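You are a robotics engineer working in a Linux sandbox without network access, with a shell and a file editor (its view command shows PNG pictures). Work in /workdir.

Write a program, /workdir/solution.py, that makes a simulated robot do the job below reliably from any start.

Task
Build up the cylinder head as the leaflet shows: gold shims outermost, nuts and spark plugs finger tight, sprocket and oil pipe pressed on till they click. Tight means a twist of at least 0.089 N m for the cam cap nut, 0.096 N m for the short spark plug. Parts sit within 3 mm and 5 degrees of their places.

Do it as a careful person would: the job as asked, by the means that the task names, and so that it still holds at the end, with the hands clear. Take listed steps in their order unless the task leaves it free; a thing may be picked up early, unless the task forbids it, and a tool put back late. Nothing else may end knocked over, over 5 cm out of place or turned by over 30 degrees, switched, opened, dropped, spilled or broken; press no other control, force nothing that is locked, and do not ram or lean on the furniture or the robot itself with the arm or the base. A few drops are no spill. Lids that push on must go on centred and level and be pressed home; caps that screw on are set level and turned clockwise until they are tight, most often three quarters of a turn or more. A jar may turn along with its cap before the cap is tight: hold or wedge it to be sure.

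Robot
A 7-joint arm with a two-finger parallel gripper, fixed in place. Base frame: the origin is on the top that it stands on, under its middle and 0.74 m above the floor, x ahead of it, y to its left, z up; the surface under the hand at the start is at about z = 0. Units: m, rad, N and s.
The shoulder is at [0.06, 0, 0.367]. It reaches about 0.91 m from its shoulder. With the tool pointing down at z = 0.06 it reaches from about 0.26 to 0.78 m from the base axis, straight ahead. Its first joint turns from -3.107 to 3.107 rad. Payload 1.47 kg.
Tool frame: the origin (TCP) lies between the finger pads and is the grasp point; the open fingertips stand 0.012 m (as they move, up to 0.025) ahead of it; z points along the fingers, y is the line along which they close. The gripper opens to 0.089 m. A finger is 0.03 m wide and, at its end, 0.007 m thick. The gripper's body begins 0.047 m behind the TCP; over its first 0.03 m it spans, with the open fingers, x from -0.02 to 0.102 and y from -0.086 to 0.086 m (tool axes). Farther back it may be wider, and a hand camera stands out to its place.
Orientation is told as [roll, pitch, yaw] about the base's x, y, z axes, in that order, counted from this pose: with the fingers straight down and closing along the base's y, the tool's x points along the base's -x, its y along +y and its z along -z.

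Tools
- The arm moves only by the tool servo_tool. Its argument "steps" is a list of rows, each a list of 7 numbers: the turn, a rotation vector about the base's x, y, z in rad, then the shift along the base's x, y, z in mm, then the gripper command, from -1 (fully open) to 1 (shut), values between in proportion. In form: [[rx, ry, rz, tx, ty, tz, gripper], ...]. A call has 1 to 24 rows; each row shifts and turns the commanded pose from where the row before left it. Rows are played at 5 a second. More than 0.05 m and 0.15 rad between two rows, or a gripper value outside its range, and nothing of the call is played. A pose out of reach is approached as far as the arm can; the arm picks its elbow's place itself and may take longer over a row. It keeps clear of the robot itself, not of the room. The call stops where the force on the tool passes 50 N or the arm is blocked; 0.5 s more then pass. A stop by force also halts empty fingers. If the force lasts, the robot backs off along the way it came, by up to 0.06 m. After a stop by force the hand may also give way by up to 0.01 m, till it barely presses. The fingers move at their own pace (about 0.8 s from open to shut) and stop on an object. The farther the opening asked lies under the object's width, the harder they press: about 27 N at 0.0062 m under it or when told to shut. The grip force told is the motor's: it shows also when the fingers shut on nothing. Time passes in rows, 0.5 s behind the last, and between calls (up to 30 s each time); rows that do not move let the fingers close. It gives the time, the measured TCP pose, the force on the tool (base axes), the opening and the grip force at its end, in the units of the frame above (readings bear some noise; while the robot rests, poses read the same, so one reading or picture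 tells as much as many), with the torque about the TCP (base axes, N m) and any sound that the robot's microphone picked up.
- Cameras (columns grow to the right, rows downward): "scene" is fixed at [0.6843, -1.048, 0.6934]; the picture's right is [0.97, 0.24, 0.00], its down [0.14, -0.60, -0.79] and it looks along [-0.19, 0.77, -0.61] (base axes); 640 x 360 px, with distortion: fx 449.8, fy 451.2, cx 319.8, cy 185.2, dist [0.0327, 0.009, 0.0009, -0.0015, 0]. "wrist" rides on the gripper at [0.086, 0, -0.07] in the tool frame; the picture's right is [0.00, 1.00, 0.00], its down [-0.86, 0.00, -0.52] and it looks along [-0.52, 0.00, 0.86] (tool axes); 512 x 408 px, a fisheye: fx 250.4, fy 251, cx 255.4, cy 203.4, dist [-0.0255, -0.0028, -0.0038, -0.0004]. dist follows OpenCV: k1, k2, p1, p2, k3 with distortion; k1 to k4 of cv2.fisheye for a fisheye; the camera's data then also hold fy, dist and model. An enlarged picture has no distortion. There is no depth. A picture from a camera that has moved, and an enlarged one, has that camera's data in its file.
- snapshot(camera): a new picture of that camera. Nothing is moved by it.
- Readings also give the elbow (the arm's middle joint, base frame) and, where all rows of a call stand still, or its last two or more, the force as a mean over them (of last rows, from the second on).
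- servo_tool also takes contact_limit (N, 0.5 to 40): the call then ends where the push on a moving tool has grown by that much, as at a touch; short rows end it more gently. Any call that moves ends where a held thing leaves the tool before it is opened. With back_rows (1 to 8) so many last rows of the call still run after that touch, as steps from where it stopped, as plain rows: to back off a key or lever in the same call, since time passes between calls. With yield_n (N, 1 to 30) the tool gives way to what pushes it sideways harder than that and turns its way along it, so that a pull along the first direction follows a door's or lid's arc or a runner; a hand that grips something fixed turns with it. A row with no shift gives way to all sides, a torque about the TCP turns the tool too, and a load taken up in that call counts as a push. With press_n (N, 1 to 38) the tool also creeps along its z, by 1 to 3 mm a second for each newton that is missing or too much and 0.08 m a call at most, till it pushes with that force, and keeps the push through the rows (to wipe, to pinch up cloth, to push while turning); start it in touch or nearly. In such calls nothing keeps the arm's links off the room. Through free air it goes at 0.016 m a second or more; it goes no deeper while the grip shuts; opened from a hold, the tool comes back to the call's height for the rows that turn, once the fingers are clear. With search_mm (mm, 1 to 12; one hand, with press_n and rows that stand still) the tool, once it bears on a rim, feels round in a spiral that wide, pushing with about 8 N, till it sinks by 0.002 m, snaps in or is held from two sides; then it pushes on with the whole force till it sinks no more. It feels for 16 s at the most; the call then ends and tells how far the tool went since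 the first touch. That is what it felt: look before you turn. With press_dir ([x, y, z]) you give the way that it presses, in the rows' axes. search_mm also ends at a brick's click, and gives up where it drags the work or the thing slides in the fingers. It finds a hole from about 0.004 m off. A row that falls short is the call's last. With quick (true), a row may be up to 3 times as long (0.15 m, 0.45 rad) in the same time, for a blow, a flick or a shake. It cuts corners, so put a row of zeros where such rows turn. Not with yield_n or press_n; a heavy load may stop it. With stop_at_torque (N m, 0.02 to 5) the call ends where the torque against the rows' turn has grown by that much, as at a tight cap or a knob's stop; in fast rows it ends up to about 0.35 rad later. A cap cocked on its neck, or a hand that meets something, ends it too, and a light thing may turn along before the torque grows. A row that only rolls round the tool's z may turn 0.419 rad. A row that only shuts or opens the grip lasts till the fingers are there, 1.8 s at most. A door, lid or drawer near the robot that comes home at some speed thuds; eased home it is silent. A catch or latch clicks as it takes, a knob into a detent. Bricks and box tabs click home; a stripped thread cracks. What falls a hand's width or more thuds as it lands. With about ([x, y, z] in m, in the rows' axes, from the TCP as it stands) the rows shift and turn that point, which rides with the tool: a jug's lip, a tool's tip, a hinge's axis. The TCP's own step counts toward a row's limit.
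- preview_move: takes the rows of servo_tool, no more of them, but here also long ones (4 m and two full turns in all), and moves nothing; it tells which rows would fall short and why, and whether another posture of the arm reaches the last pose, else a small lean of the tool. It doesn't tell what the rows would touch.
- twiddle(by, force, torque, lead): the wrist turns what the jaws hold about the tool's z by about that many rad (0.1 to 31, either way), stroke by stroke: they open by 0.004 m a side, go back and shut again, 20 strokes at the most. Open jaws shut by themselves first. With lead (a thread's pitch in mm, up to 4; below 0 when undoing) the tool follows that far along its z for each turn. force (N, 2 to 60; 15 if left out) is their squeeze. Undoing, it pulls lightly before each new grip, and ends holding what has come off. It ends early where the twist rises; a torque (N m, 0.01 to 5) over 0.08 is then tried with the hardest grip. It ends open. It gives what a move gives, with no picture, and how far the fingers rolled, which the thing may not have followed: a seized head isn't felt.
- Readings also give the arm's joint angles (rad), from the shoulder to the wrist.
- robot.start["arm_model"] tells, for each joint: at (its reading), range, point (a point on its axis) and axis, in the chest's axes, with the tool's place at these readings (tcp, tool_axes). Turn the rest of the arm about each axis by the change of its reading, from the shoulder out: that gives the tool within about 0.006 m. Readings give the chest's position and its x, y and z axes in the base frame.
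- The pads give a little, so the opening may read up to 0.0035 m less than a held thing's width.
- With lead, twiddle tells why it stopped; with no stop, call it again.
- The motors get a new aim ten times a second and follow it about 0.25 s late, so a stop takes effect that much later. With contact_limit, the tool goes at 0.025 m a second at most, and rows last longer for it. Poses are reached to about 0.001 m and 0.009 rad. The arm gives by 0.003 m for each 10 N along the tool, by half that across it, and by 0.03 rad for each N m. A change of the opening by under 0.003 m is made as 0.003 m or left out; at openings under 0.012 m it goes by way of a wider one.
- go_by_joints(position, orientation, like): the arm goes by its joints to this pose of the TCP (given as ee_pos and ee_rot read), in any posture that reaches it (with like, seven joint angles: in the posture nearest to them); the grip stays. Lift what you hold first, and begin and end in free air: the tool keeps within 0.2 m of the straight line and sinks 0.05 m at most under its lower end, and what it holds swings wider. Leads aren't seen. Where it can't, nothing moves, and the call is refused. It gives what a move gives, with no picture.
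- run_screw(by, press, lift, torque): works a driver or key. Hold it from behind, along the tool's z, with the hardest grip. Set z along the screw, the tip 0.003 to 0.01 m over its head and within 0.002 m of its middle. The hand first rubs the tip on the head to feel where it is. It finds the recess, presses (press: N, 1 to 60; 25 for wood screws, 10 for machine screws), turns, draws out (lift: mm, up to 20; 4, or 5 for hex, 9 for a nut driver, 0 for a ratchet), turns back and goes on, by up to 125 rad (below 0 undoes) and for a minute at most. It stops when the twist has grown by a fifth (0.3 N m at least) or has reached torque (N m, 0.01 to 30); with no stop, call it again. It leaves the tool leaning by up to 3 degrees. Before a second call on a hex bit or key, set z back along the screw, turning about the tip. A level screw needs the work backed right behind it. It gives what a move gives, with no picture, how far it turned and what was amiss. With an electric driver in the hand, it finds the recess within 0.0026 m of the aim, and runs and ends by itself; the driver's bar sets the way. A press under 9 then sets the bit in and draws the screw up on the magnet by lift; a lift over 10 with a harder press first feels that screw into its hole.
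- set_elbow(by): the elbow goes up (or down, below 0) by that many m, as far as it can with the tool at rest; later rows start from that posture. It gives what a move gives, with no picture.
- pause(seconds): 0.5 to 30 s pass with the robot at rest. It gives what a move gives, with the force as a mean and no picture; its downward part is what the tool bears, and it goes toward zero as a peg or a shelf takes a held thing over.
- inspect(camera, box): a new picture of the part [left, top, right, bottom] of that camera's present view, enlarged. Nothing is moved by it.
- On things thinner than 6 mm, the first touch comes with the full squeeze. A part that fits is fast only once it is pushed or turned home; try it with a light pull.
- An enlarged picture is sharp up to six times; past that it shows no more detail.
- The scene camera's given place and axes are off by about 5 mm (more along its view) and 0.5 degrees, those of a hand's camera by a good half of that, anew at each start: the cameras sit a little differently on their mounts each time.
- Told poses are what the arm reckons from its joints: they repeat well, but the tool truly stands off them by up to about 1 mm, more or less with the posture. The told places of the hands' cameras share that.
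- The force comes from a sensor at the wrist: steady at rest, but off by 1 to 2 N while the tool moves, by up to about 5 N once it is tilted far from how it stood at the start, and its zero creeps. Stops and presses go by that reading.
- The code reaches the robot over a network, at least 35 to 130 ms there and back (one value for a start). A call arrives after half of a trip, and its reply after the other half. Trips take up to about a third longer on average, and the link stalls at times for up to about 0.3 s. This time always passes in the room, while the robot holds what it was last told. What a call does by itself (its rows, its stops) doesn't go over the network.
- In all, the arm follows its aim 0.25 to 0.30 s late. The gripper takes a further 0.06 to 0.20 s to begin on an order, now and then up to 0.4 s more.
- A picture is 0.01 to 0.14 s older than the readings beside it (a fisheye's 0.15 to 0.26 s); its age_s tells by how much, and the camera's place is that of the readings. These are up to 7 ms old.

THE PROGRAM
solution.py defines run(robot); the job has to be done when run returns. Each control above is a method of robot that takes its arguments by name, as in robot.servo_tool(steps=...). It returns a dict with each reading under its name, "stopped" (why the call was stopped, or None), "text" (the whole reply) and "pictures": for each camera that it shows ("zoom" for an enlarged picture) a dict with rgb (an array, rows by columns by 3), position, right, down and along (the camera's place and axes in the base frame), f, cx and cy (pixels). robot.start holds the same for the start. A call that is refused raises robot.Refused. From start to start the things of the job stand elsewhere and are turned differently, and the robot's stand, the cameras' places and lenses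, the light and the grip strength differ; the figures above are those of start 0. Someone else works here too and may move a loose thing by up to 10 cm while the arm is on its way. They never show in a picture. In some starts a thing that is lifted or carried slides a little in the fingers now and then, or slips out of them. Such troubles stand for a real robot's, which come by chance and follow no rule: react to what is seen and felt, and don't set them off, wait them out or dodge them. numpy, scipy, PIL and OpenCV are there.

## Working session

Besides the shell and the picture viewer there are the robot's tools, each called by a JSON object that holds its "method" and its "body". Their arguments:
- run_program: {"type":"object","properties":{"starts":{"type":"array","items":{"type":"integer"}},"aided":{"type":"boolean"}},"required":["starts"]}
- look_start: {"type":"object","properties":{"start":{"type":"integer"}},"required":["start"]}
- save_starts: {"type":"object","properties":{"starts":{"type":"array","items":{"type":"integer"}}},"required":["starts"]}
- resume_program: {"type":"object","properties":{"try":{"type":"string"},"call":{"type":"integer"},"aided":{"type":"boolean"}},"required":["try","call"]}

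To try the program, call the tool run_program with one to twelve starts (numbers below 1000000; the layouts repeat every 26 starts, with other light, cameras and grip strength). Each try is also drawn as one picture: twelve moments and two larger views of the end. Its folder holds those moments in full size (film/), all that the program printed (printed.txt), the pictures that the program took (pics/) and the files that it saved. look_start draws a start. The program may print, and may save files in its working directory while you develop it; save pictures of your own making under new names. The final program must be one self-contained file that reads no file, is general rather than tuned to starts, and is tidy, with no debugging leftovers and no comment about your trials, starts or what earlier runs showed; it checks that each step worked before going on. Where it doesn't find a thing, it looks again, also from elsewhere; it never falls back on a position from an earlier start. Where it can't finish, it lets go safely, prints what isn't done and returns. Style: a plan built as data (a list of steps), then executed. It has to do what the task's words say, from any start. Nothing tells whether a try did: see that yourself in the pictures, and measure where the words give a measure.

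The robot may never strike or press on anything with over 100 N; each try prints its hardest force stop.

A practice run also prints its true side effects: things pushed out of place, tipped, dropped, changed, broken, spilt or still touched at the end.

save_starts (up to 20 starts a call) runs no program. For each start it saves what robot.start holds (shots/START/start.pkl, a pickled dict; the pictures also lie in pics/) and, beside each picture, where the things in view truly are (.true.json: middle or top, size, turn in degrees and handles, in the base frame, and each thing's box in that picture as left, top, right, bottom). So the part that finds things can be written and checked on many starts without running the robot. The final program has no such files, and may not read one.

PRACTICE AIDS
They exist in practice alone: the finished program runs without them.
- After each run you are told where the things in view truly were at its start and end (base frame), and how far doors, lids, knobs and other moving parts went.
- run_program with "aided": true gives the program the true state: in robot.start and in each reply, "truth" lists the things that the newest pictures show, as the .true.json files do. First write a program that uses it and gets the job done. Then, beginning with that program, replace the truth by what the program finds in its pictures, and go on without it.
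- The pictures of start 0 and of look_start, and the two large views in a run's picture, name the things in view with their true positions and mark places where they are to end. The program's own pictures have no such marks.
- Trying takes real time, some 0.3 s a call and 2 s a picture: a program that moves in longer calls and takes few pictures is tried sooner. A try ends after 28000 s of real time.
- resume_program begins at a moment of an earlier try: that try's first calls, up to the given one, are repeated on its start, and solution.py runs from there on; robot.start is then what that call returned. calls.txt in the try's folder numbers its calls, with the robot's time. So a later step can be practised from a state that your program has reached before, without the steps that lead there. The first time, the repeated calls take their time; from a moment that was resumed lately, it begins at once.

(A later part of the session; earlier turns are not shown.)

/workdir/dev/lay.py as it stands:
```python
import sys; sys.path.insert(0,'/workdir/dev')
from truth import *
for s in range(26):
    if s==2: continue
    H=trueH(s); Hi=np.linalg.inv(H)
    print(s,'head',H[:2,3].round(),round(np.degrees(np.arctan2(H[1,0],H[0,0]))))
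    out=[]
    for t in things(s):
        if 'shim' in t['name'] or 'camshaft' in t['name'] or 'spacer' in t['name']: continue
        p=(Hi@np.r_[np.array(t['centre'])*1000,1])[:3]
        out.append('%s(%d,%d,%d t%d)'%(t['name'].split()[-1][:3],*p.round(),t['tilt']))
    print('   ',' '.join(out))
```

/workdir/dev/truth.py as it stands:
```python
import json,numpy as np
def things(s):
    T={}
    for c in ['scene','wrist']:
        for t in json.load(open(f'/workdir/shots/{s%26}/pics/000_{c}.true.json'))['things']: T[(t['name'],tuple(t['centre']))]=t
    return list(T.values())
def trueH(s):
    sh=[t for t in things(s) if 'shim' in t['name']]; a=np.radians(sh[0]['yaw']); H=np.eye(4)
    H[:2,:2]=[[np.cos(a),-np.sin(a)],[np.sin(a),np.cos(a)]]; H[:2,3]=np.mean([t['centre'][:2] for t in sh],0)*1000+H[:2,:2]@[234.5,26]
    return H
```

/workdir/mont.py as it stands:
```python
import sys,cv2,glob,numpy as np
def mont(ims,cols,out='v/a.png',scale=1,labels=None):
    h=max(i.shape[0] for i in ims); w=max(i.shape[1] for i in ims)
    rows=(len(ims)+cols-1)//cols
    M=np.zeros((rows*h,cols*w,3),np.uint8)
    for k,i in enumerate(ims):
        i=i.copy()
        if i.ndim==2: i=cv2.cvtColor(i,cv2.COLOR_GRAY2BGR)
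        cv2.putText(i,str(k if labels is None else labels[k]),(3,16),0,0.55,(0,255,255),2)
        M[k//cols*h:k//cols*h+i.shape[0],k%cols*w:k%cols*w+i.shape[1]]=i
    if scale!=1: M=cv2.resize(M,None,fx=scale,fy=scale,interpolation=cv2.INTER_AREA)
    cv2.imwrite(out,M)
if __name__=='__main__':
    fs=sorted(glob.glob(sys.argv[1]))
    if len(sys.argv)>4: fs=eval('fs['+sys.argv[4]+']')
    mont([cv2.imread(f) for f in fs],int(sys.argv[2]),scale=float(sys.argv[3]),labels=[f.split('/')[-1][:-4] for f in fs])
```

```bash
cd /workdir; cat src/70_fitter*; cat build.sh; cat dev/devlog.py dev/quick.py dev/trace.py dev/lg.sh dev/sub.py
```

```text
# ---------------------------------------------------------------- taking, fitting and fastening

TRIES = 12
LEAD, TIGHT = 1.25, 0.13    # the threads' pitch in mm, and the twist to end at in N m


class Fitter:
    def __init__(self, robot):
        self.hand = Hand(robot)
        self.bench = Bench(self.hand)
        self.scout, self.planner = Scout(self.bench), Planner(self.bench)
        self.troubles = (Setback, robot.Refused)
        self.move = None

    def is_done(self, step):
        return (step.part is not None and step.gap_of(self.bench.head, step.part.pose)[0] < HOME
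                and (step.fast or not (step.thread or step.clicks)))

    def carry_out(self, step):
        for _ in range(TRIES):
            try:
                self.recover(step)
                self.work_on(step)
            except self.troubles as trouble:
                print(f"{step}: {trouble}")
            if self.is_done(step) and not self.bench.held:
                return
        raise DeadEnd("too many tries came to nothing")

    def work_on(self, step):
        """Takes a part once, and brings it as near to the end of the step as that grip allows."""
        part = step.part or self.scout.loose_part(step.kind)
        self.move = move = self.planner.move_for(part, step)
        part.troubles += 1
        if move is None:
            raise Setback("there is no way to take it")
        self.pick_up(part)
        if not move.to_seat:
            self.set_down(move.put)
            return
        clicks = self.hand.clicks
        self.insert(step)
        step.part, part.fitted = part, True
        if step.clicks:
            step.fast = self.click(step, clicks)
        if step.thread and move.hold.axial:
            step.fast = self.screw(step)
        self.let_go(move.put.opening)
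        self.scout.gauge(step)

    def pick_up(self, part):
        hand, bench, move = self.hand, self.bench, self.move
        bench.travel(hover_of(move.pick.tool), move.pick.opening)
        if not self.scout.track(part) and part.looks < 2 and not part.fitted:
            self.scout.examine(part)
            raise Setback("it is not as it was")
        tool = part.pose @ inv(move.in_hand)
        if distance(tool, move.pick.tool) > 2.5 and not self.planner.room(tool, move.hold, bench.obstacles([part])):
            raise Setback("it has shifted")
        hand.line(hover_of(tool))
        hand.advance(tool, 10, 5)
        reached = (hand.tool[:3, 3] - tool[:3, 3]) @ retreat_of(tool) < 2
        if reached:
            hand.set_opening(0)
        if not reached or not -3.5 < hand.opening - move.hold.width < move.hold.skew + 2.5:
            self.planner.shunned.append(tool)
            hand.set_opening(move.pick.opening)
            hand.line(hover_of(tool))
            part.looks = 0
            if not reached:
                self.scout.search_near(part.centre)
            raise Setback("the fingers did not get it" if reached else "the fingers met something")
        offset = apply(inv(hand.tool), tool[:3, 3])
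        bench.held, bench.in_hand = part, shift(offset[0], 0, offset[2]) @ move.in_hand
        self.scout.sight_grip()
        if not part.fitted:
            hand.follow([shift(z=10) @ hand.aim, shift(z=10) @ hover_of(hand.aim)])
            self.check_held()

    def check_held(self):
        if self.hand.opening < self.move.hold.width - 4.5:
            raise Setback("it slipped out of the fingers")

    def set_down(self, stance):
        hand, bench, part = self.hand, self.bench, self.bench.held
        goal = stance.tool @ self.move.in_hand
        bench.travel(hover_of(goal @ inv(bench.in_hand)))
        self.check_held()
        self.scout.sight_slip(hand.picture(apply(hand.tool @ bench.in_hand, part.kind.shape.centre), part.kind.shape.radius + 15))
        tool = goal @ inv(bench.in_hand)
        hand.line(pose(15 * retreat_of(tool)) @ tool)
        hand.advance(shift(z=-2) @ tool, 3, 4)
        self.let_go(stance.opening)
        part.looks = 0
        if part.kind.rests:
            part.pose = settled(part.kind, part.pose, bench.head)

    def let_go(self, opening):
        hand, bench = self.hand, self.bench
        bench.held.pose = hand.tool @ bench.in_hand
        bench.held = None
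        if hand.command > 0.99:
            hand.set_opening(opening)
        hand.line(hover_of(hand.aim), rests=1)

    def insert(self, step):
        """Brings the held part in as far as it goes without being screwed or clicked."""
        hand, bench = self.hand, self.bench
        if step.part and self.push_in(step, bench.head):
            return
        step.part, bench.held.fitted = None, False
        for _ in range(3):
            self.back_out(step)
            T = nearest_to(self.move.put.tool @ bench.in_hand, step.pose_at(bench.head, step.standoff) @ step.kind.symmetries)
            bench.travel(step.correction(self.move.put.tool @ bench.in_hand, T) @ self.move.put.tool)
            if self.push_in(step, self.line_up(step)):
                return
        self.planner.shunned.append(self.move.put.tool)
        raise Setback("it does not go in")

    def line_up(self, step):
        """Brings the held part square before its seat, just short of touching. Gives the head frame as seen from there."""
        for _ in range(4):
            self.check_held()
            head, T = self.scout.sight_seat(step)
            goal = nearest_to(T, step.pose_at(head, step.engage + 3) @ step.kind.symmetries)
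            gap, aside = step.gap_of(head, T)
            self.hand.line(step.correction(T, goal) @ self.hand.aim, 15, rests=1)
            if gap < step.engage + 6 and aside < 0.8:
                break
        return head

    def push_in(self, step, head):
        hand, out, free_force = self.hand, step.out(head), self.hand.force

        def gap():
            return step.gap_of(head, hand.tool @ self.bench.in_hand)[0]

        goal = pose(-out * (max(gap() - step.thread, 0) + 2)) @ hand.aim
        for _ in range(4):
            before = gap()
            hand.line(goal, 3 if step.engage > 10 else 1.5, contact_limit=step.push)
            if gap() < step.thread + step.play or before - gap() < 1:
                break
        if gap() > step.thread + step.play:
            hand.follow([], rests=2, press_n=10, search_mm=3, press_dir=(-out).tolist())
            hand.aim = hand.tool
        hand.ease(free_force)
        self.check_held()
        return gap() < step.thread + step.play

    def back_out(self, step):
        gap, aside = step.gap_of(self.bench.head, self.hand.tool @ self.bench.in_hand)
        if -5 < gap < step.standoff and aside < 12:
            self.hand.line(pose(step.out(self.bench.head) * (step.standoff - gap)) @ self.hand.aim, 10)

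    def click(self, step, clicks_before):
        hand, out, free_force = self.hand, step.out(self.bench.head), self.hand.force
        stiffness = 1.4 + 1.6 * (out @ hand.tool[:3, 2]) ** 2
        for force in (12, 20, 28):
            if hand.clicks == clicks_before:
                hand.line(pose(-out * (force / stiffness + 3)) @ hand.aim, 1.5, contact_limit=force)
                hand.ease(free_force)
        if hand.clicks > clicks_before:
            return True
        pushed = hand.tool
        hand.line(pose(out * 6) @ hand.aim, 0.7, contact_limit=4)
        holds = hand.stopped and distance(hand.tool, pushed) < 1.2
        self.push_in(step, self.bench.head)
        return holds

    def screw(self, step):
        hand = self.hand
        left = step.gap_of(self.bench.head, hand.tool @ self.bench.in_hand)[0] / LEAD * 2 * PI + 12
        while left > 1:
            rolled, tight = hand.twiddle(min(left, 25), TIGHT, LEAD)
            if tight:
                return True
            left -= max(rolled, 5)
        return False

    def recover(self, step):
        """Empties the hand after a try that came to nothing."""
        hand, bench, part = self.hand, self.bench, self.bench.held
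        if part is None:
            return
        hand.aim = hand.tool
        if hand.opening < self.move.hold.width - 4.5:
            self.let_go(20)
            step.part = None
            self.scout.lose(part)
        elif part.fitted:
            self.let_go(self.move.pick.opening)
        else:
            self.back_out(step)
            self.scout.find_head_again()
            put = self.planner.put_away(part, self.move.hold, step) or self.move.pick
            self.set_down(put)

    def withdraw(self, step):
        """Leaves the hand empty and well above the work."""
        try:
            self.recover(step)
        except self.troubles as trouble:
            print(f"{step}: {trouble}")
        self.hand.line(shift(z=max(0, 260 - self.hand.aim[2, 3])) @ self.hand.aim)


def run(robot):
    plan, fitter = build_plan(), Fitter(robot)
    step = plan[0]
    try:
        fitter.scout.find_head()
        fitter.scout.survey()
        for step in plan:
            fitter.carry_out(step)
    except (DeadEnd, *fitter.troubles) as trouble:
        print(f"Stopped: {trouble}.")
    fitter.withdraw(step)
    undone = [str(step) for step in plan if not fitter.is_done(step)]
    print("Not done: " + "; ".join(undone) if undone else "The cylinder head is built up.")
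#!/bin/sh
# build.sh            -> the final program;  build.sh a.py b.py -> library + those files (development)
if [ $# -eq 0 ]; then cat src/*.py > solution.py; else cat src/*.py "$@" > solution.py; fi
python3 -m py_compile solution.py && wc -l solution.py

# ---- development logging (not part of the final program)
import pickle as _pickle, time as _time, json as _json
np.set_printoptions(precision=1,suppress=True,linewidth=200)
_LOG=open('log.txt','w'); _T0=_time.time()
def log(*a): _LOG.write(' '.join(map(str,a))+'\n'); _LOG.flush()
_SKIP=('t','ee_pos','ee_rot','contact_force','ft_torque','opening','joint angles','elbow','chest position','chest axes',"joints allow a turn about the tool's z of",'gripper_force','mean force','stops so far')
def _said(text): return [l.replace("the force on the tool changed by as much as was asked; the commanded pose now lies on the row's line, as far along as the tool got","TOUCH")[:170] for l in text.split('\n') if l.split(':')[0] not in _SKIP and l.strip()]
QUICK=True

# ---- development tracing (not part of the final program)
import os as _os, functools as _ft, traceback as _tb
_S=dict(f=None,fits=[],views=[],n=0,t=0.0,truth=[],depth=0,calls=0)
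QUICK=globals().get('QUICK',False)
def _H(): return inv(_S['f'].bench.head) if _S['f'] else np.eye(4)
def _p(v): return '('+','.join('%.1f'%x for x in v)+')'
def _at(part): return _p(apply(_H(),part.centre))+'z%.2f'%part.pose[2,2]
def _lean(T): return '%d/%d'%(np.degrees(np.arctan2(T[2,0],-T[2,2])),np.degrees(np.arcsin(T[2,1].clip(-1,1))))
def L(*a): log('%6.1f'%_S['t'],*a)
def _true(part,T=None):
    c=apply(part.pose if T is None else T,part.kind.shape.centre); key=part.kind.name.split()[-1]
    ts=[t for t in _S['truth'] or [] if t['name'].split()[-1]==key]
    if not ts: return ''
    t=min(ts,key=lambda t:np.linalg.norm(np.array(t['centre'])*1000-c))
    return ' TRUE-est%s t%s'%(_p(_H()[:3,:3]@(np.array(t['centre'])*1000-c)),t['tilt'])
_read0=Hand.read
def _read(s,r):
    _read0(s,r); _S['t']=r.get('t',0)
    with open('joints.txt','a') as f: f.write('%.1f %s %s %s\n'%(_S['t'],_p(s.tool[:3,3]),' '.join('%.2f'%q for q in s.joints),r.get('elbow')))
    said=_said(s.text) if _S['f'] else []
    if said: L('   said',said,'at',_p(apply(_H(),s.tool[:3,3])),'F',_p(_H()[:3,:3]@s.force),'w%.1f'%s.opening)
Hand.read=_read
_refine0=refine
def refine(*a,**k):
    f=_refine0(*a,**k); _S['fits'].append((a[0],f)); return f
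_pic0=Hand.picture
def _pic(s,p,r):
    v=_pic0(s,p,r); _S['views'].append(v); _S['n']+=1; v.n=_S['n']; b=_S['f'].bench
    with open('state.pkl','ab') as f: _pickle.dump(dict(n=v.n,told=v.told,focal=v.focal,middle=v.middle,mounting=s.mounting,opening=s.opening,head=b.head,leaflet=b.leaflet,joints=s.joints,tool=s.tool,truth=_S['truth'],
        parts=[(q.kind.name,q.pose,q.fitted,q.looks) for q in b.parts],held=b.parts.index(b.held) if b.held else None,in_hand=b.in_hand),f)
    return v
Hand.picture=_pic
def _draw(label,extra=()):
    b=_S['f'].bench; _os.makedirs('ov',exist_ok=True)
    for v in _S['views']:
        im=(255*(v.rgb[:,:,::-1]/255.)**.8).astype(np.uint8)
        items=list(extra)+([(b.held.kind.shape,v.tool@b.in_hand)] if b.held else [])
        for k,(shape,T) in enumerate(items):
            for q in outline(shape,T,v,[it for it in items if it[0] is not shape])[1]: cv2.circle(im,tuple(np.round(q*8).astype(int)),7,(255,0,255) if shape is HEAD else (0,0,255),-1,cv2.LINE_AA,3)
        cv2.putText(im,'%d %s'%(v.n,label),(4,16),0,.55,(0,255,255),1,cv2.LINE_AA)
        cv2.imwrite('ov/%03d_%s.jpg'%(v.n,label.split()[0]),im,[1,80])
    _S['views']=[]
def _wrap(cls,name):
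    def deco(after):
        orig=getattr(cls,name)
        def w(s,*a,**k):
            i=len(_S['fits']); b=_S['f'].bench; pre=dict(in_hand=b.in_hand,pose=a[0].pose if a and isinstance(a[0],Part) else None,t=_time.time()); r=None
            try: r=orig(s,*a,**k); return r
            finally:
                try: after(s,r,[f for f in _S['fits'][i:]],pre,*a,**k)
                except Exception: log(_tb.format_exc())
        setattr(cls,name,w); return after
    return deco
def _m(fits,head=False): return '/'.join('%.2f'%f.match for sh,f in fits if (sh is HEAD)==head)
def _dh(b,pre):
    c=b.held.kind.shape.centre
    return 'dhand%s %s'%(_p(apply(b.in_hand,c)-apply(pre['in_hand'],c)),_p(np.degrees(rotvec_between(pre['in_hand'],b.in_hand))))
@_wrap(Scout,'find_head')
def _(s,r,fits,pre): L('head',_p(s.bench.head[:3,3]),'%.1f'%np.degrees(heading_of(s.bench.head[:,0])),_m(fits,True)); _S['views']=[]
@_wrap(Scout,'take_stock')
def _(s,r,fits,pre,*a):
    L('stock',' '.join(p.kind.name[:4]+'(%d,%d,%d z%.1f)'%(*apply(_H(),p.centre),p.pose[2,2]) for p in s.bench.parts if not p.fitted and not p.looks),'shims',[p.kind.name[0] for p in s.bench.parts if p.kind in SHIMS],'%.0fs'%(_time.time()-pre['t']))
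    _draw('stock',[(p.kind.shape,p.pose) for p in s.bench.parts])
@_wrap(Scout,'examine')
def _(s,r,fits,pre,part):
    L('examine',part.kind.name,r,_at(part),'moved',_p(part.centre-apply(pre['pose'],part.kind.shape.centre)),'ev',' '.join('%.0f'%f.evidence for sh,f in fits[:13]),'m',_m(fits[:5]),_true(part)); _draw('examine',[(part.kind.shape,part.pose)])
@_wrap(Scout,'track')
def _(s,r,fits,pre,part):
    L('  track',r,_m(fits),'len%.0f'%fits[0][1].length,'moved',_p(_H()[:3,:3]@(apply(fits[0][1].pose,part.kind.shape.centre)-apply(pre['pose'],part.kind.shape.centre))),_true(part)); _draw('track',[(part.kind.shape,fits[0][1].pose)])
@_wrap(Scout,'sight_grip')
def _(s,r,fits,pre):
    b=s.bench; L('  grip w%.1f'%s.hand.opening,_m(fits),_dh(b,pre),_true(b.held,s.hand.tool@b.in_hand)); _draw('grip')
@_wrap(Scout,'sight_seat')
def _(s,r,fits,pre,step):
    b=s.bench; h=fits[-1][1].pose; T=s.hand.tool@b.in_hand if r is None else r[1]; own=[f for f in fits if f[0] is not HEAD]
    slid=max(own[1:],key=lambda f:f[1].evidence)[1]; c=step.kind.shape.centre
    L('  seat %.2f/%.2f'%(own[0][1].match,slid.match),'slid',_p(s.hand.tool[:3,:3].T@(apply(slid.pose,c)-apply(own[0][1].pose,c))),_dh(b,pre),'head',_m(fits,True),_p(apply(_H(),h[:3,3])),'off',_p(apply(inv(h),apply(T,c))-apply(step.seat,c)),_true(b.held,T)); _draw('seat',[(HEAD,h)])
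@_wrap(Scout,'gauge')
def _(s,r,fits,pre,step):
    own=[f for sh,f in fits if sh is step.kind.shape]
    L('  gauge views',len(_S['views']),'best %.2f'%max(f.match for f in own),'head',_m(fits,True),*(('gap %.1f aside %.1f'%step.gap_of(s.bench.head,step.part.pose),_true(step.part)) if step.part else ('LOST',))); _draw('gauge',[(HEAD,s.bench.head)]+([(step.kind.shape,step.part.pose)] if step.part else []))
@_wrap(Planner,'move_for')
def _(s,m,fits,pre,part,step):
    L('PLAN',step,_at(part),'NONE' if m is None else '%s c%.1f w%d %s o%d > %s o%d at %s'%('seat' if m.to_seat else 'DOWN',m.cost,m.hold.width,_lean(m.pick.tool),m.pick.opening,_lean(m.put.tool),m.put.opening,_p(apply(_H(),m.put.tool[:3,3]))),'%.0fs'%(_time.time()-pre['t']))
@_wrap(Fitter,'push_in')
def _(s,r,fits,pre,step,head): L('  push',r,'gap %.1f aside %.1f'%step.gap_of(head,s.hand.tool@s.bench.in_hand),'F',_p(_H()[:3,:3]@s.hand.force))
@_wrap(Fitter,'click')
def _(s,r,fits,pre,step,n): L('  click',r,'gap %.1f'%step.gap_of(s.bench.head,s.hand.tool@s.bench.in_hand)[0])
@_wrap(Fitter,'set_down')
def _(s,r,fits,pre,st): L('  set down',_m(fits)); _draw('down')
_st0=Bench.straighten
def _st(s):
    q=s.hand.joints; t=_S['t']; _st0(s); L('  straighten',' '.join('%.2f'%x for x in q),'>',' '.join('%.2f'%x for x in s.hand.joints),'%.1fs'%(_S['t']-t))
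Bench.straighten=_st
_fm0=Scout.forget_missing
def _fm(s,views):
    i=len(_S['fits']); n=len(s.bench.parts); _fm0(s,views)
    L('  verify',' '.join('%.2f'%(f.evidence/sh.girth) for sh,f in _S['fits'][i:] if f.length),'dropped',n-len(s.bench.parts))
Scout.forget_missing=_fm
if QUICK:
    def _screw(s,step):
        s.hand.twiddle(2.2,TIGHT,LEAD); return True
    Fitter.screw=_screw
    _done0=Fitter.is_done; _g0=Scout.gauge
    Fitter.is_done=lambda s,step: bool(step.fast and step.part) if step.thread else _done0(s,step)
    def _g(s,step):
        fast=step.fast; step.fast=step.fast and not step.thread; _g0(s,step); step.fast=fast
    Scout.gauge=_g
_print0=print
def print(*a): L('PRINT',*a); _print0(str(a[0])[:60]) if str(a[0]).startswith(('Not done','Stopped','The cyl')) else 0
_init0=Fitter.__init__
class _Robot:
    def __init__(s,r): s._r=r
    def __getattr__(s,k):
        x=getattr(s._r,k)
        if k not in('inspect',): return x
        def f(**kw):
            r=x(**kw); _S['truth']=r.get('truth'); return r
        return f
def _init(s,robot): _init0(s,_Robot(robot)); _S['f']=s
Fitter.__init__=_init
_run0=run
def run(robot):
    try: _run0(robot)
    except Exception: log(_tb.format_exc()); _print0('DEV CRASH')
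    finally: L('END real %.0fs'%(_time.time()-_T0))
#!/bin/sh
grep -v "seat 0\|grip w\|track True\|gauge v\|push True\|TOUCH\|set down" /workdir/runs/$1/log.txt | cut -c1-${2:-170}
def sub(f,a,b,n=1):
    f='/workdir/'+f; s=open(f).read(); assert a in s,(f,a); open(f,'w').write(s.replace(a,b) if n==0 else s.replace(a,b,n))
```

```bash
cd /workdir; python3 dev/lay.py | cut -c1-330; cat dev/lib.py; ls dev runs; cat shots/18/pics/*scene.true.json 2>/dev/null | head -50; ls shots/18 shots/18/*
```

```text
0 head [ 459. -270.] 90
    tap(-94,96,27 t0) tap(-161,60,27 t0) tap(-308,-141,12 t0) tap(74,-140,12 t0) cap(-306,139,25 t0) cap(-204,15,25 t0) nut(-314,56,22 t0) nut(-260,11,22 t0) nut(-39,99,22 t0) nut(-129,-64,22 t0)
1 head [ 459. -270.] 90
    tap(-233,64,27 t0) tap(-62,90,27 t0) tap(-109,160,27 t0) tap(1,-124,27 t0) cap(-158,19,25 t0) cap(-180,146,25 t0) nut(-351,60,7 t90) nut(-334,21,22 t0) nut(-132,94,22 t0) nut(120,-134,7 t90)
3 head [ 459. -270.] 90
    tap(-173,102,27 t0) tap(-366,112,13 t90) tap(-19,-146,12 t0) tap(-55,95,27 t0) cap(-263,-146,17 t21) cap(-127,-141,20 t20) nut(-332,71,22 t0) nut(-276,55,22 t0) nut(46,-113,22 t0) nut(150,168,22 t0)
4 head [509. 330.] 90
    tap(-68,-142,12 t0) tap(-107,157,27 t0) tap(31,92,27 t0) tap(-82,96,27 t0) cap(-326,179,20 t20) cap(-173,114,25 t0) nut(-263,5,22 t0) nut(-258,34,22 t0) nut(-188,155,22 t0) nut(-220,158,22 t0)
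5 head [509. 380.] 90
    tap(-1,-139,12 t0) tap(-240,162,27 t0) tap(37,92,27 t0) tap(-261,-141,12 t0) cap(-89,198,9 t90) cap(-312,145,25 t0) nut(-351,69,7 t0) nut(-307,89,22 t0) nut(-159,115,22 t0) nut(130,29,22 t0)
6 head [359. 330.] 90
    tap(-367,-139,13 t90) tap(-213,17,27 t0) tap(-231,-143,12 t0) tap(-167,128,27 t0) cap(-386,135,10 t180) cap(16,215,10 t180) nut(-261,87,22 t0) nut(-258,34,22 t0) nut(41,-136,7 t90) nut(-287,184,7 t90)
7 head [370. 359.] 180
    tap(-116,81,27 t0) tap(-35,88,27 t0) tap(-273,-98,27 t0) tap(49,85,27 t0) cap(-293,151,25 t0) cap(-233,115,25 t0) nut(-352,94,7 t90) nut(-361,59,7 t0) nut(-150,-102,22 t0) nut(133,184,7 t0)
8 head [516. 134.] 135
    tap(-318,131,27 t0) tap(-115,-160,13 t89) tap(-255,-160,13 t90) tap(-2,-155,14 t90) cap(-173,152,25 t0) cap(-104,112,25 t0) nut(-326,69,22 t0) nut(-364,5,7 t0) nut(-241,102,22 t0) nut(83,108,22 t0)
9 head [409. 330.] 90
    tap(-338,-113,27 t0) tap(-102,171,27 t0) tap(-125,-143,12 t0) tap(-130,61,27 t0) cap(-240,140,25 t0) cap(-247,-157,9 t90) nut(-314,71,22 t0) nut(-359,28,7 t0) nut(-191,-110,22 t0) nut(-181,-73,22 t0)
10 head [516. 134.] 135
    tap(-161,-153,13 t90) tap(-354,-86,12 t0) tap(-51,86,27 t0) tap(92,-117,27 t0) cap(-280,114,25 t0) cap(-223,168,25 t0) nut(-306,7,22 t0) nut(-273,23,22 t0) nut(-238,-124,22 t0) nut(-272,196,7 t90)
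11 head [459. 330.] 90
    tap(-223,20,27 t0) tap(-303,-143,12 t0) tap(-266,205,13 t90) tap(-68,204,13 t90) cap(-340,136,20 t20) cap(-183,-116,25 t0) nut(-301,14,22 t0) nut(-258,34,22 t0) nut(-22,183,7 t0) nut(58,159,22 t0)
12 head [558. -91.] 45
    tap(-184,-120,27 t0) tap(-276,-70,27 t0) tap(-355,-92,12 t0) tap(-148,86,27 t0) cap(-208,72,25 t0) cap(-24,155,25 t0) nut(-323,46,22 t0) nut(-334,79,22 t0) nut(-330,134,22 t0) nut(-96,166,22 t0)
13 head [ 409. -320.] 90
    tap(-289,-149,13 t90) tap(-35,-144,12 t0) tap(70,-153,13 t90) tap(-96,85,27 t0) cap(-221,-143,9 t90) cap(-192,157,25 t0) nut(-305,34,22 t0) nut(-356,21,7 t0) nut(-191,11,22 t0) nut(-159,-123,22 t0)
14 head [509. 330.] 90
    tap(-206,198,13 t90) tap(-358,-65,12 t0) tap(-45,-141,12 t0) tap(15,162,27 t0) cap(-157,32,25 t0) cap(-170,116,25 t0) nut(-266,11,22 t0) nut(-331,39,22 t0) nut(-149,-144,7 t90) nut(108,163,22 t0)
15 head [409. 430.] 90
    tap(-276,-159,13 t89) tap(-83,-157,14 t90) tap(-303,-90,27 t0) tap(-107,105,27 t0) cap(-175,-122,25 t0) cap(-173,-70,25 t0) nut(-355,96,7 t0) nut(-362,30,7 t0) nut(-336,-16,22 t0) nut(-239,-84,22 t0)
16 head [359. 380.] 90
    tap(-258,-88,27 t0) tap(-318,164,27 t0) tap(-10,-154,13 t90) tap(-181,31,27 t0) cap(-170,105,25 t0) cap(111,109,25 t0) nut(-275,80,22 t0) nut(-308,98,22 t0) nut(-93,-113,22 t0) nut(-73,80,22 t0)
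17 head [ 359. -370.] 90
    tap(-132,165,27 t0) tap(-137,-93,27 t0) tap(-36,-149,13 t90) tap(-138,-142,12 t0) cap(-221,170,20 t20) cap(-171,84,25 t0) nut(-310,11,22 t0) nut(-320,60,22 t0) nut(-299,-125,22 t0) nut(142,111,22 t0)
18 head [ 359. -370.] 90
    tap(-304,-119,27 t0) tap(-230,86,27 t0) tap(-144,59,27 t0) tap(4,-142,12 t0) cap(-315,194,19 t17) cap(-142,152,25 t0) nut(-318,80,22 t0) nut(-375,3,7 t180) nut(-245,147,22 t0) nut(-97,-142,7 t0)
19 head [409. 380.] 90
    tap(-130,92,27 t0) tap(-100,-119,27 t0) tap(-169,-146,12 t0) tap(-147,152,27 t0) cap(-331,193,19 t18) cap(-214,84,25 t0) nut(-290,85,22 t0) nut(-339,35,22 t0) nut(51,-109,22 t0) nut(-60,-125,22 t0)
20 head [558. -21.] 45
    tap(-136,-142,12 t0) tap(-48,-159,13 t90) tap(-153,99,27 t0) tap(-219,146,27 t0) cap(-306,-150,9 t90) cap(-166,54,25 t0) nut(-357,43,7 t0) nut(-289,35,22 t0) nut(-122,-6,22 t0) nut(89,94,22 t0)
21 head [459. 280.] 90
    tap(-367,130,13 t90) tap(-227,-84,27 t0) tap(131,-62,27 t0) tap(-105,108,27 t0) cap(-166,164,25 t0) cap(-330,-112,25 t0) nut(-332,17,22 t0) nut(-259,85,22 t0) nut(-161,-145,7 t0) nut(16,168,22 t0)
22 head [509. 380.] 90
    tap(-138,88,27 t0) tap(-374,-104,14 t90) tap(-111,-117,27 t0) tap(-125,153,27 t0) cap(-283,142,25 t0) cap(-205,166,25 t0) nut(-298,64,22 t0) nut(-339,38,22 t0) nut(38,162,22 t0) nut(-38,72,22 t0)
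23 head [593.  15.] 45
    tap(-127,20,27 t0) tap(-221,-113,27 t0) tap(-8,-114,27 t0) tap(-119,-155,13 t90) cap(-132,162,25 t0) cap(-318,179,20 t20) nut(-278,42,22 t0) nut(-363,57,7 t0) nut(-70,172,22 t0) nut(-202,95,22 t0)
24 head [ 509. -220.] 90
    tap(-141,196,13 t90) tap(-151,-155,13 t89) tap(-246,-64,27 t0) tap(-233,190,12 t0) cap(37,96,25 t0) cap(-283,-133,20 t20) nut(-311,66,22 t0) nut(-319,24,22 t0) nut(19,167,22 t0) nut(34,-119,22 t0)
25 head [409. 330.] 90
    tap(-37,-145,12 t0) tap(-218,-109,27 t0) tap(-164,123,27 t0) tap(-45,98,27 t0) cap(-102,164,25 t0) cap(-117,-150,10 t0) nut(-307,89,22 t0) nut(-356,14,7 t0) nut(67,95,22 t0) nut(72,190,7 t90)
import glob,sys,pickle
sys.path.insert(0,'/workdir')
from mont import mont
for _f in sorted(glob.glob('/workdir/src/[1-8]*.py')): exec(compile(open(_f).read(),_f,'exec'))
np.set_printoptions(precision=2,suppress=True,linewidth=170)
def over(view,items,s=1,crop=None,gamma=.8,screens=()):
    im=(255*(view.rgb[:,:,::-1]/255.)**gamma).astype(np.uint8); o=np.zeros(2)
    if crop is not None:
        c=view.project(np.array(crop[0])); h=crop[1]*view.scale_at(np.array(crop[0])); o=c-h; s=crop[2]/(2*h)
        im=cv2.warpAffine(im,np.array([[s,0,-o[0]*s],[0,s,-o[1]*s]]),(crop[2],crop[2]),flags=cv2.INTER_CUBIC)
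    elif s!=1: im=cv2.warpAffine(im,np.array([[s,0,0],[0,s,0.]]),tuple(int(v) for v in view.size*s),flags=cv2.INTER_CUBIC)
    for k,(shape,T) in enumerate(items):
        for q in outline(shape,T,view,screens)[1]: cv2.circle(im,tuple(np.round((q-o)*s*8).astype(int)),7,(0,0,255) if k%2==0 else (255,0,255),-1,cv2.LINE_AA,3)
    return im
def show(T): return 'p%s z%s x%s'%(T[:3,3].round(1),T[:3,2].round(2),T[:3,0].round(2))
def survey(s,run='*'):
    d=pickle.load(open(sorted(glob.glob(f'/workdir/runs/{run}_start{s}/survey.pkl'))[-1],'rb'))
    d['views']=[]
    for p in d['pics']:
        p['rgb']=cv2.imdecode(p['rgb'],1); v=View(p,d['mounting']); v.tag=p['tag']; v.tool=v.told@inv(CAMERA); d['views'].append(v)
    return d
import json
def rawview(run,n,mounting=np.eye(4)):
    f=sorted(glob.glob(f'/workdir/runs/{run}/pics/*zoom.png'))[n-1]; p=json.load(open(f[:-3]+'json')); p['rgb']=cv2.imread(f)[:,:,::-1]
    v=View(p,mounting); v.tool=v.told@inv(CAMERA); return v
class FakeHand: pass
_states={}
def replay(run,n):
    """view n of a traced run and the bench as it was then"""
    if run not in _states:
        _states[run]=[]
        with open(f'/workdir/runs/{run}/state.pkl','rb') as f:
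            while f.peek(1): _states[run].append(pickle.load(f))
    d=_states[run][n-1]; v=rawview(run,n,d['mounting']); v.told=d['told']; v.camera=v.told@d['mounting']; v.tool=v.told@inv(CAMERA); v.focal,v.middle=d['focal'],d['middle']
    v.fingers=[(fingers_shape(round(d['opening'])),v.tool)]; v.truth=d['truth']
    h=FakeHand(); h.arm=Kinematics(pickle.load(open('/workdir/shots/%d/start.pkl'%(int(run.split('start')[1])%26),'rb'))); h.opening=d['opening']; h.aim=h.tool=d['tool']; h.joints=d['joints']
    b=Bench(h); b.head,b.leaflet=d['head'],d['leaflet']; b.parts=[Part(KINDS[k],T,f,l) for k,T,f,l in d['parts']]
    b.held=None if d['held'] is None else b.parts[d['held']]; b.in_hand=d['in_hand']
    return v,b
dev:
arm1.py
devlog.py
e1.py
e2.py
e3.py
e4.py
e5.py
e6.py
e_common.py
g1.py
g2.pkl
g2.py
g3.py
g4.py
g5.py
geo.py
lay.py
lg.sh
lib.py
par.sh
quick.py
sub.py
t1.py
t10.py
t11.py
t12.py
t13.py
t14.py
t15.py
t16.py
t17.py
t18.py
t19.py
t2.py
t20.py
t21.py
t22.py
t23.py
t24.py
t25.py
t25d.py
t26.py
t27.py
t3.py
t30.py
t31.py
t32.py
t33.py
t4.py
t40.py
t41.py
t42.py
t43.py
t44.py
t45.py
t5.py
t50.py
t51.py
t6.py
t7.py
t8.py
t9.py
trace.py
truth.py
x0.py
x1.py

runs:
003_start1
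004_start1
005_start1
006_start1
007_start1
008_start1
009_start1
010_start1
011_start1
012_start1
013_start0
013_start15
013_start24
013_start3
013_start6
013_start8
014_start1
014_start10
014_start11
014_start12
014_start4
014_start5
014_start7
014_start9
015_start1
016_start1
017_start13
017_start18
017_start20
017_start34
018_start4
019_start0
019_start13
019_start3
019_start8
020_start0
020_start13
021_start0
021_start1
021_start13
021_start4
{"time_s": 0.0, "things": [{"name": "bucket tappet", "centre": [0.478, -0.674, 0.027], "size": [0.027, 0.027, 0.024], "yaw": 21.0, "tilt": 0, "foot_top_z": [0.015, 0.039], "box": [225, 230, 239, 244]}, {"name": "gold valve shim", "centre": [0.385, -0.675, 0.025], "size": [0.022, 0.022, 0.004], "yaw": 90.0, "tilt": 0, "foot_top_z": [0.023, 0.027], "box": [238, 196, 247, 205]}, {"name": "bucket tappet", "centre": [0.273, -0.6, 0.027], "size": [0.027, 0.027, 0.024], "yaw": 68.0, "tilt": 0, "foot_top_z": [0.015, 0.039], "box": [278, 157, 289, 171]}, {"name": "blue valve shim", "centre": [0.385, -0.628, 0.025], "size": [0.022, 0.022, 0.004], "yaw": 90.0, "tilt": 0, "foot_top_z": [0.023, 0.027], "box": [257, 199, 266, 208]}, {"name": "bucket tappet", "centre": [0.3, -0.514, 0.027], "size": [0.027, 0.027, 0.024], "yaw": -180.0, "tilt": 0, "foot_top_z": [0.015, 0.039], "box": [310, 173, 321, 187]}, {"name": "blue valve shim", "centre": [0.385, -0.534, 0.025], "size": [0.022, 0.022, 0.004], "yaw": 90.0, "tilt": 0, "foot_top_z": [0.023, 0.027], "box": [296, 207, 305, 216]}, {"name": "bucket tappet", "centre": [0.501, -0.366, 0.012], "size": [0.027, 0.027, 0.024], "yaw": -167.0, "tilt": 0, "foot_top_z": [0.0, 0.024], "box": [356, 266, 369, 281]}, {"name": "gold valve shim", "centre": [0.385, -0.581, 0.025], "size": [0.022, 0.022, 0.004],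 "yaw": 90.0, "tilt": 0, "foot_top_z": [0.023, 0.027], "box": [276, 203, 286, 213]}, {"name": "twin camshaft", "centre": [0.227, -0.351, 0.075], "size": [0.029, 0.029, 0.229], "yaw": -90.0, "tilt": 90, "foot_top_z": [0.061, 0.09], "box": [340, 141, 437, 168]}, {"name": "cam bearing cap", "centre": [0.165, -0.685, 0.019], "size": [0.018, 0.064, 0.019], "yaw": -76.0, "tilt": 17, "foot_top_z": [0.0, 0.038], "box": [257, 112, 264, 134]}, {"name": "cam bearing cap", "centre": [0.207, -0.512, 0.025], "size": [0.018, 0.064, 0.019], "yaw": 169.0, "tilt": 0, "foot_top_z": [0.015, 0.034], "box": [311, 140, 335, 155]}, {"name": "thrust spacer", "centre": [0.355, -0.145, 0.035], "size": [0.028, 0.028, 0.01], "yaw": -180.0, "tilt": 90, "foot_top_z": [0.021, 0.049], "box": [464, 222, 471, 234]}, {"name": "cam cap nut", "centre": [0.279, -0.688, 0.022], "size": [0.013, 0.015, 0.013], "yaw": -150.0, "tilt": 0, "foot_top_z": [0.015, 0.028], "box": [245, 157, 252, 164]}, {"name": "cam cap nut", "centre": [0.356, -0.745, 0.007], "size": [0.013, 0.015, 0.013], "yaw": -116.0, "tilt": 180, "foot_top_z": [0.0, 0.013], "box": [216, 184, 222, 191]}, {"name": "cam cap nut", "centre": [0.212, -0.615, 0.022], "size": [0.013, 0.015, 0.013], "yaw": 156.0, "tilt": 0, "foot_top_z": [0.015, 0.028], "box": [280, 139, 286, 146]}, {"name": "cam cap nut", "centre": [0.501, -0.467, 0.007], "size": [0.013, 0.015, 0.013], "yaw": -136.0, "tilt": 0, "foot_top_z": [0.0, 0.013], "box": [316, 262, 321, 270]}]}shots/18/start.pkl

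shots/18:
pics
start.pkl

shots/18/pics:
000_scene.json
000_scene.png
000_scene.true.json
000_wrist.json
000_wrist.png
000_wrist.true.json
```

```bash
cd /workdir; tail -60 runs/021_start0/log.txt | cut -c1-220; ls runs/021_start0/ov | tail -40 | tr '\n' ' '
```

```text
 524.7 PLAN nut at (-50, 23) (-314.4,55.7,22.0)z1.00 seat c0.2 w13 0/0 o23 > 0/0 o23 at (-50.0,23.0,157.7) 0s
 532.4   track True 0.96 len126 moved (0.0,0.1,0.0)  TRUE-est(1.0,0.3,-0.0) t0
 536.9   grip w12.7 0.91 dhand(-0.0,-0.0,-0.0) (-0.0,-0.0,0.0)  TRUE-est(0.8,0.2,-0.0) t0
 541.8   seat 0.76/0.76 slid (0.2,0.0,-0.2) dhand(0.0,-0.0,0.0) (-0.0,-0.0,0.0) head 0.62 (-0.9,0.2,0.5) off (1.9,-0.1,21.6)  TRUE-est(0.7,-0.5,0.4) t0
 543.1   seat 0.86/0.86 slid (0.1,-0.0,-0.1) dhand(-0.0,-0.0,-0.0) (-0.0,-0.0,-0.0) head 0.62 (-0.6,0.5,0.5) off (0.1,-0.5,10.5)  TRUE-est(1.2,-0.4,-0.4) t0
 545.9    said ['stopped in row 4: TOUCH'] at (-49.6,24.5,157.8) F (0.1,-0.1,0.1) w12.7
 545.9   push True gap 6.9 aside 0.7 F (0.1,-0.1,0.1)
 553.6    said ['fingers rolled: 2.199', 'strokes: 2'] at (-50.8,22.2,158.4) F (0.2,-0.3,0.1) w21.2
 554.6   gauge views 1 best 0.96 head 0.58 gap 6.4 aside 0.1  TRUE-est(0.8,0.6,0.1) t0
 561.5 examine nut True (-129.5,-64.5,22.2)z1.00 moved (-0.6,-0.2,0.6) ev 92 76 24 32 29 m 0.95/0.81/0.38/0.49/0.44  TRUE-est(1.0,0.2,-0.2) t0
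 561.5 PLAN nut at (50, -23) (-129.5,-64.5,22.2)z1.00 seat c0.6 w15 0/0 o25 > 0/0 o25 at (50.0,-23.0,154.7) 0s
 568.4   track True 0.99 len146 moved (-0.2,0.2,0.0)  TRUE-est(1.2,0.0,-0.2) t0
 572.9   grip w14.8 0.98 dhand(-0.1,0.0,-0.0) (-0.1,-0.0,0.0)  TRUE-est(1.1,-0.5,-0.3) t0
 577.7   seat 0.89/0.90 slid (0.3,-0.0,-0.2) dhand(0.0,0.0,0.0) (-0.0,-0.0,0.0) head 0.82 (-0.6,-0.2,0.3) off (1.3,-0.5,21.0)  TRUE-est(1.0,0.1,0.1) t0
 579.1   seat 0.86/0.86 slid (-0.2,0.0,0.1) dhand(0.0,0.0,0.0) (-0.0,-0.0,0.0) head 0.80 (-0.6,-0.4,0.2) off (-0.5,0.2,10.8)  TRUE-est(1.7,0.6,-0.5) t1
 582.0    said ['stopped in row 5: TOUCH'] at (49.7,-23.2,154.0) F (-0.6,0.1,0.1) w14.8
 582.0   push True gap 7.5 aside 0.4 F (-0.6,0.1,0.1)
 589.8    said ['fingers rolled: 2.199', 'strokes: 2'] at (50.0,-22.9,153.5) F (-0.1,-0.2,-0.2) w24.1
 590.8   gauge views 1 best 0.65 head 0.76 gap 5.8 aside 0.1  TRUE-est(0.5,0.3,0.7) t0
 597.3 examine nut True (-39.3,97.9,22.1)z1.00 moved (-0.0,-0.3,0.6) ev 76 64 19 -0 m 0.89/0.78/0.36/0.25  TRUE-est(1.0,0.6,-0.1) t0
 597.3 PLAN nut at (50, 23) (-39.3,97.9,22.1)z1.00 DOWN c3.9 w15 -10/0 o23 > -9/0 o25 at (-248.3,113.8,44.6) 3s
 609.7   track True 0.00 len0 moved (0.0,0.0,0.0)  TRUE-est(1.0,0.6,-0.1) t0
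 614.1   grip w14.8 0.00 dhand(0.0,0.0,0.0) (0.0,0.0,0.0)  TRUE-est(1.4,0.8,-0.1) t0
 625.0   set down 0.96/0.99/0.99/0.31/0.98/0.99
 631.6 examine nut True (-256.4,109.3,22.1)z1.00 moved (0.1,-0.6,0.6) ev 65 57 36 23 m 0.72/0.66/0.48/0.37  TRUE-est(1.2,-0.3,-0.1) t0
 631.6 PLAN nut at (50, 23) (-256.4,109.3,22.1)z1.00 seat c0.0 w13 0/0 o23 > 0/0 o23 at (50.0,23.0,154.7) 0s
 637.5   track True 0.96 len126 moved (0.3,0.6,0.0)  TRUE-est(0.9,-0.9,-0.1) t0
 642.0   grip w13.3 0.91 dhand(-0.6,0.0,-0.0) (0.0,-0.0,-0.0)  TRUE-est(1.3,0.2,-0.2) t0
 646.7   seat 0.83/0.83 slid (0.0,0.0,-0.0) dhand(0.0,0.0,0.0) (0.0,-0.0,-0.0) head 0.77 (-0.2,-0.5,0.3) off (0.4,1.1,22.1)  TRUE-est(0.5,-0.1,0.0) t0
 648.0   seat 0.85/0.88 slid (-0.5,-0.0,0.4) dhand(-0.0,-0.0,-0.0) (0.0,-0.0,-0.0) head 0.75 (-0.4,-0.5,0.4) off (-0.2,0.7,10.9)  TRUE-est(1.3,0.4,0.1) t0
 651.1    said ['stopped in row 5: TOUCH'] at (49.3,21.9,155.5) F (0.3,0.4,-0.2) w13.3
 651.1   push True gap 6.8 aside 0.4 F (0.3,0.4,-0.2)
 658.9    said ['fingers rolled: 2.199', 'strokes: 2'] at (49.8,22.5,155.2) F (-0.0,-0.3,-0.3) w21.2
 659.9   gauge views 1 best 0.76 head 0.65 gap 6.4 aside 0.1  TRUE-est(0.6,0.3,0.1) t0
 659.9 PLAN spacer at (109, 0) (225.2,3.6,35.0)z0.00 seat c0.9 w28 0/0 o38 > 0/0 o36 at (120.7,-0.0,124.0) 3s
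 672.4   track True 0.87 len128 moved (-0.7,-1.4,0.0)  TRUE-est(1.1,0.9,-0.0) t90
 677.6   grip w27.9 0.81 dhand(-0.3,0.1,-0.0) (-0.0,0.0,0.0)  TRUE-est(2.4,0.9,-0.0) t90
 681.1   seat 0.66/0.74 slid (0.1,-0.0,0.2) dhand(0.0,-0.0,0.0) (-0.0,0.0,-0.0) head 0.40 (-1.2,-1.6,0.0) off (44.9,1.4,0.1)  TRUE-est(1.8,0.5,-0.2) t90
 682.5   seat 0.68/0.70 slid (0.2,-0.0,-0.1) dhand(0.0,-0.0,0.0) (0.0,0.0,0.0) head 0.49 (-1.4,-1.8,0.1) off (33.9,-0.1,0.0)  TRUE-est(2.1,0.2,-0.1) t90
 687.2    said ['stopped in row 12: TOUCH'] at (117.9,-0.8,123.3) F (0.8,0.7,0.0) w27.9
 687.2   push True gap 0.1 aside 1.0 F (0.8,0.7,0.0)
 689.3   gauge views 1 best 0.78 head 0.50 gap 0.1 aside 0.4  TRUE-est(0.4,-1.1,-1.0) t90
 689.3 PLAN sprocket at (122, 0) (290.2,3.6,48.0)z0.00 seat c0.2 w55 0/0 o65 > 0/0 o65 at (124.0,0.0,118.2) 0s
 698.8   track False 0.37 len331 moved (-0.1,-0.6,-0.0) 
 711.1   verify 0.46 0.27 dropped 0
 711.1 stock plug(199,139,24 z0.0) plug(342,-10,25 z0.0) shims ['g', 'b', 'g', 'b'] 0s
 711.1 examine sprocket False (290.2,3.6,48.0)z0.00 moved (0.0,0.0,0.0) ev -1 117 68 m 0.60/0.70/0.51 
 711.1 PRINT sprocket at (122, 0): it is not as it was
 716.7   straighten -0.12 0.46 -0.73 1.70 0.58 1.22 -2.04 > -0.72 0.35 0.01 1.72 0.27 1.11 -1.84 2.6s
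 735.9   verify 0.50 0.33 dropped 0
 735.9 stock plug(199,139,24 z0.0) plug(342,-10,25 z0.0) shims ['g', 'b', 'g', 'b'] 1s
 744.9   straighten 0.27 0.43 -0.66 1.73 0.01 1.08 1.65 > -0.26 0.35 -0.04 1.72 -0.26 1.12 1.83 2.5s
 763.1   verify 0.41 0.27 dropped 0
 763.1 stock plug(199,139,24 z0.0) plug(342,-10,25 z0.0) shims ['g', 'b', 'g', 'b'] 1s
 784.5   straighten -0.43 -0.66 -0.61 2.73 -0.23 0.83 -0.72 > -1.02 -0.55 -0.01 2.73 0.27 0.83 -1.10 2.5s
 792.5   verify 0.33 0.26 dropped 0
 792.5 stock plug(199,139,24 z0.0) plug(342,-10,25 z0.0) shims ['g', 'b', 'g', 'b'] 1s
 792.5 PRINT Stopped: no sprocket was found.
 794.7 PRINT Not done: sprocket at (122, 0); oil pipe at (0, 35); plug at (-50, -64); plug at (50, -64)
 794.7 END real 1558s
137_track.jpg 138_grip.jpg 139_seat.jpg 140_seat.jpg 141_gauge.jpg 142_track.jpg 143_stock.jpg 144_stock.jpg 145_stock.jpg 146_stock.jpg 147_stock.jpg 148_stock.jpg 149_stock.jpg 150_stock.jpg 151_stock.jpg 152_stock.jpg 153_stock.jpg 154_stock.jpg 155_stock.jpg 156_stock.jpg 157_stock.jpg 158_stock.jpg 159_stock.jpg 160_stock.jpg 161_stock.jpg 162_stock.jpg 163_stock.jpg 164_stock.jpg 165_stock.jpg 166_stock.jpg 167_stock.jpg 168_stock.jpg 169_stock.jpg 170_stock.jpg 171_stock.jpg 172_stock.jpg 173_stock.jpg 174_stock.jpg 175_stock.jpg 176_stock.jpg 
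```

```bash
cd /workdir; grep -n "nut" runs/021_start13/log.txt | cut -c1-200 | head -40; sed -n '/PLAN nut at (50, 23)/,/PLAN spacer/p' runs/021_start13/log.txt | cut -c1-220 | head -70
```

```text
4:  41.4 stock cap(-192,156,24 z1.0) cap(-220,-143,9 z0.0) tapp(-34,-144,11 z1.0) nut(-159,-123,21 z1.0) tapp(-96,84,27 z1.0) nut(-304,33,21 z1.0) plug(136,49,26 z0.0) nut(-190,10,21 z1.0) tapp(70,-15
136: 566.2 examine nut True (-159.4,-124.3,21.8)z1.00 moved (1.1,-0.2,0.2) ev 87 87 35 5 15 -8 -14 m 0.94/0.93/0.50/0.39/0.33  TRUE-est(-0.2,0.4,0.2) t0
137: 566.2 PLAN nut at (-50, -23) (-159.4,-124.3,21.8)z1.00 seat c0.0 w13 0/0 o23 > 0/0 o23 at (-50.0,-23.0,154.7) 0s
147: 605.0 examine nut True (-356.2,19.9,6.7)z1.00 moved (-0.0,-1.2,0.3) ev 78 76 27 28 32 m 0.83/0.81/0.40/0.42/0.45  TRUE-est(-0.1,0.5,0.3) t0
148: 605.0 PLAN nut at (-50, 23) (-356.2,19.9,6.7)z1.00 DOWN c2.0 w13 20/0 o21 > 9/0 o23 at (-137.9,108.3,44.9) 2s
154: 633.0 examine nut True (-191.5,9.9,21.7)z1.00 moved (0.6,-0.8,0.2) ev 87 85 37 22 m 0.94/0.93/0.54/0.38  TRUE-est(0.1,0.2,0.3) t0
155: 633.0 PLAN nut at (-50, 23) (-191.5,9.9,21.7)z1.00 seat c0.0 w13 0/0 o23 > 0/0 o23 at (-50.0,23.0,154.7) 0s
159: 643.0 PRINT nut at (-50, 23): stopped on the way
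161: 650.5 stock nut(-304,33,21 z1.0) plug(136,49,26 z0.0) nut(-135,109,21 z1.0) plug(182,-7,25 z0.0) nut(-193,4,21 z1.0) shims ['g', 'b', 'g', 'b'] 1s
162: 659.4 examine nut True (-194.2,5.4,21.5)z1.00 moved (-0.4,-0.4,-0.0) ev 94 94 39 25 21 m 0.96/0.96/0.52/0.39/0.35  TRUE-est(-0.2,-0.3,0.5) t180
163: 659.4 PLAN nut at (-50, 23) (-194.2,5.4,21.5)z1.00 seat c0.0 w13 0/0 o23 > 0/0 o23 at (-50.0,23.0,154.7) 0s
172: 692.8 examine nut True (-305.4,33.5,21.5)z1.00 moved (-0.2,-0.7,-0.1) ev 90 90 25 35 27 m 0.95/0.95/0.40/0.49/0.43  TRUE-est(0.1,-0.3,0.5) t0
173: 692.8 PLAN nut at (50, -23) (-305.4,33.5,21.5)z1.00 seat c0.6 w13 0/0 o21 > 0/0 o23 at (50.0,-23.0,157.7) 0s
182: 725.1 examine nut True (-134.1,110.7,21.2)z1.00 moved (-0.8,1.3,-0.3) ev 88 87 35 16 29 m 0.96/0.95/0.52/0.35/0.45  TRUE-est(-0.1,-0.6,0.8) t0
183: 725.1 PLAN nut at (50, 23) (-134.1,110.7,21.2)z1.00 seat c0.1 w13 0/0 o23 > 0/0 o23 at (50.0,23.0,157.7) 0s
 725.1 PLAN nut at (50, 23) (-134.1,110.7,21.2)z1.00 seat c0.1 w13 0/0 o23 > 0/0 o23 at (50.0,23.0,157.7) 0s
 729.8   track True 0.98 len126 moved (-0.1,0.1,0.0)  TRUE-est(-0.1,-0.7,0.8) t0
 734.4   grip w12.7 0.86 dhand(-0.4,-0.0,-0.0) (0.0,0.0,-0.0)  TRUE-est(-0.5,-0.9,0.8) t0
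 737.3   seat 0.86/0.87 slid (-0.0,0.0,0.0) dhand(0.0,-0.0,-0.0) (-0.0,-0.0,-0.0) head 0.88 (-1.0,0.0,0.3) off (1.9,-0.1,21.7)  TRUE-est(-0.1,-1.1,0.5) t0
 738.6   seat 0.92/0.92 slid (0.0,-0.0,-0.0) dhand(0.0,-0.0,0.0) (-0.0,-0.0,-0.0) head 0.84 (-0.3,0.0,0.5) off (-0.6,0.2,11.0)  TRUE-est(-0.3,-0.4,-0.1) t0
 741.4    said ['stopped in row 4: TOUCH'] at (49.5,23.4,157.3) F (0.2,-0.0,-0.3) w12.7
 741.4   push True gap 6.6 aside 0.5 F (0.2,-0.0,-0.3)
 749.0    said ['fingers rolled: 2.199', 'strokes: 2'] at (49.5,22.7,156.9) F (-0.7,-0.3,0.8) w21.3
 750.0   gauge views 1 best 0.87 head 0.78 gap 6.9 aside 0.0  TRUE-est(-0.3,-0.2,-0.4) t0
 750.0 PLAN spacer at (109, 0) (225.2,3.6,35.0)z0.00 seat c1.0 w28 0/0 o38 > 0/0 o36 at (120.7,0.0,124.0) 2s
```

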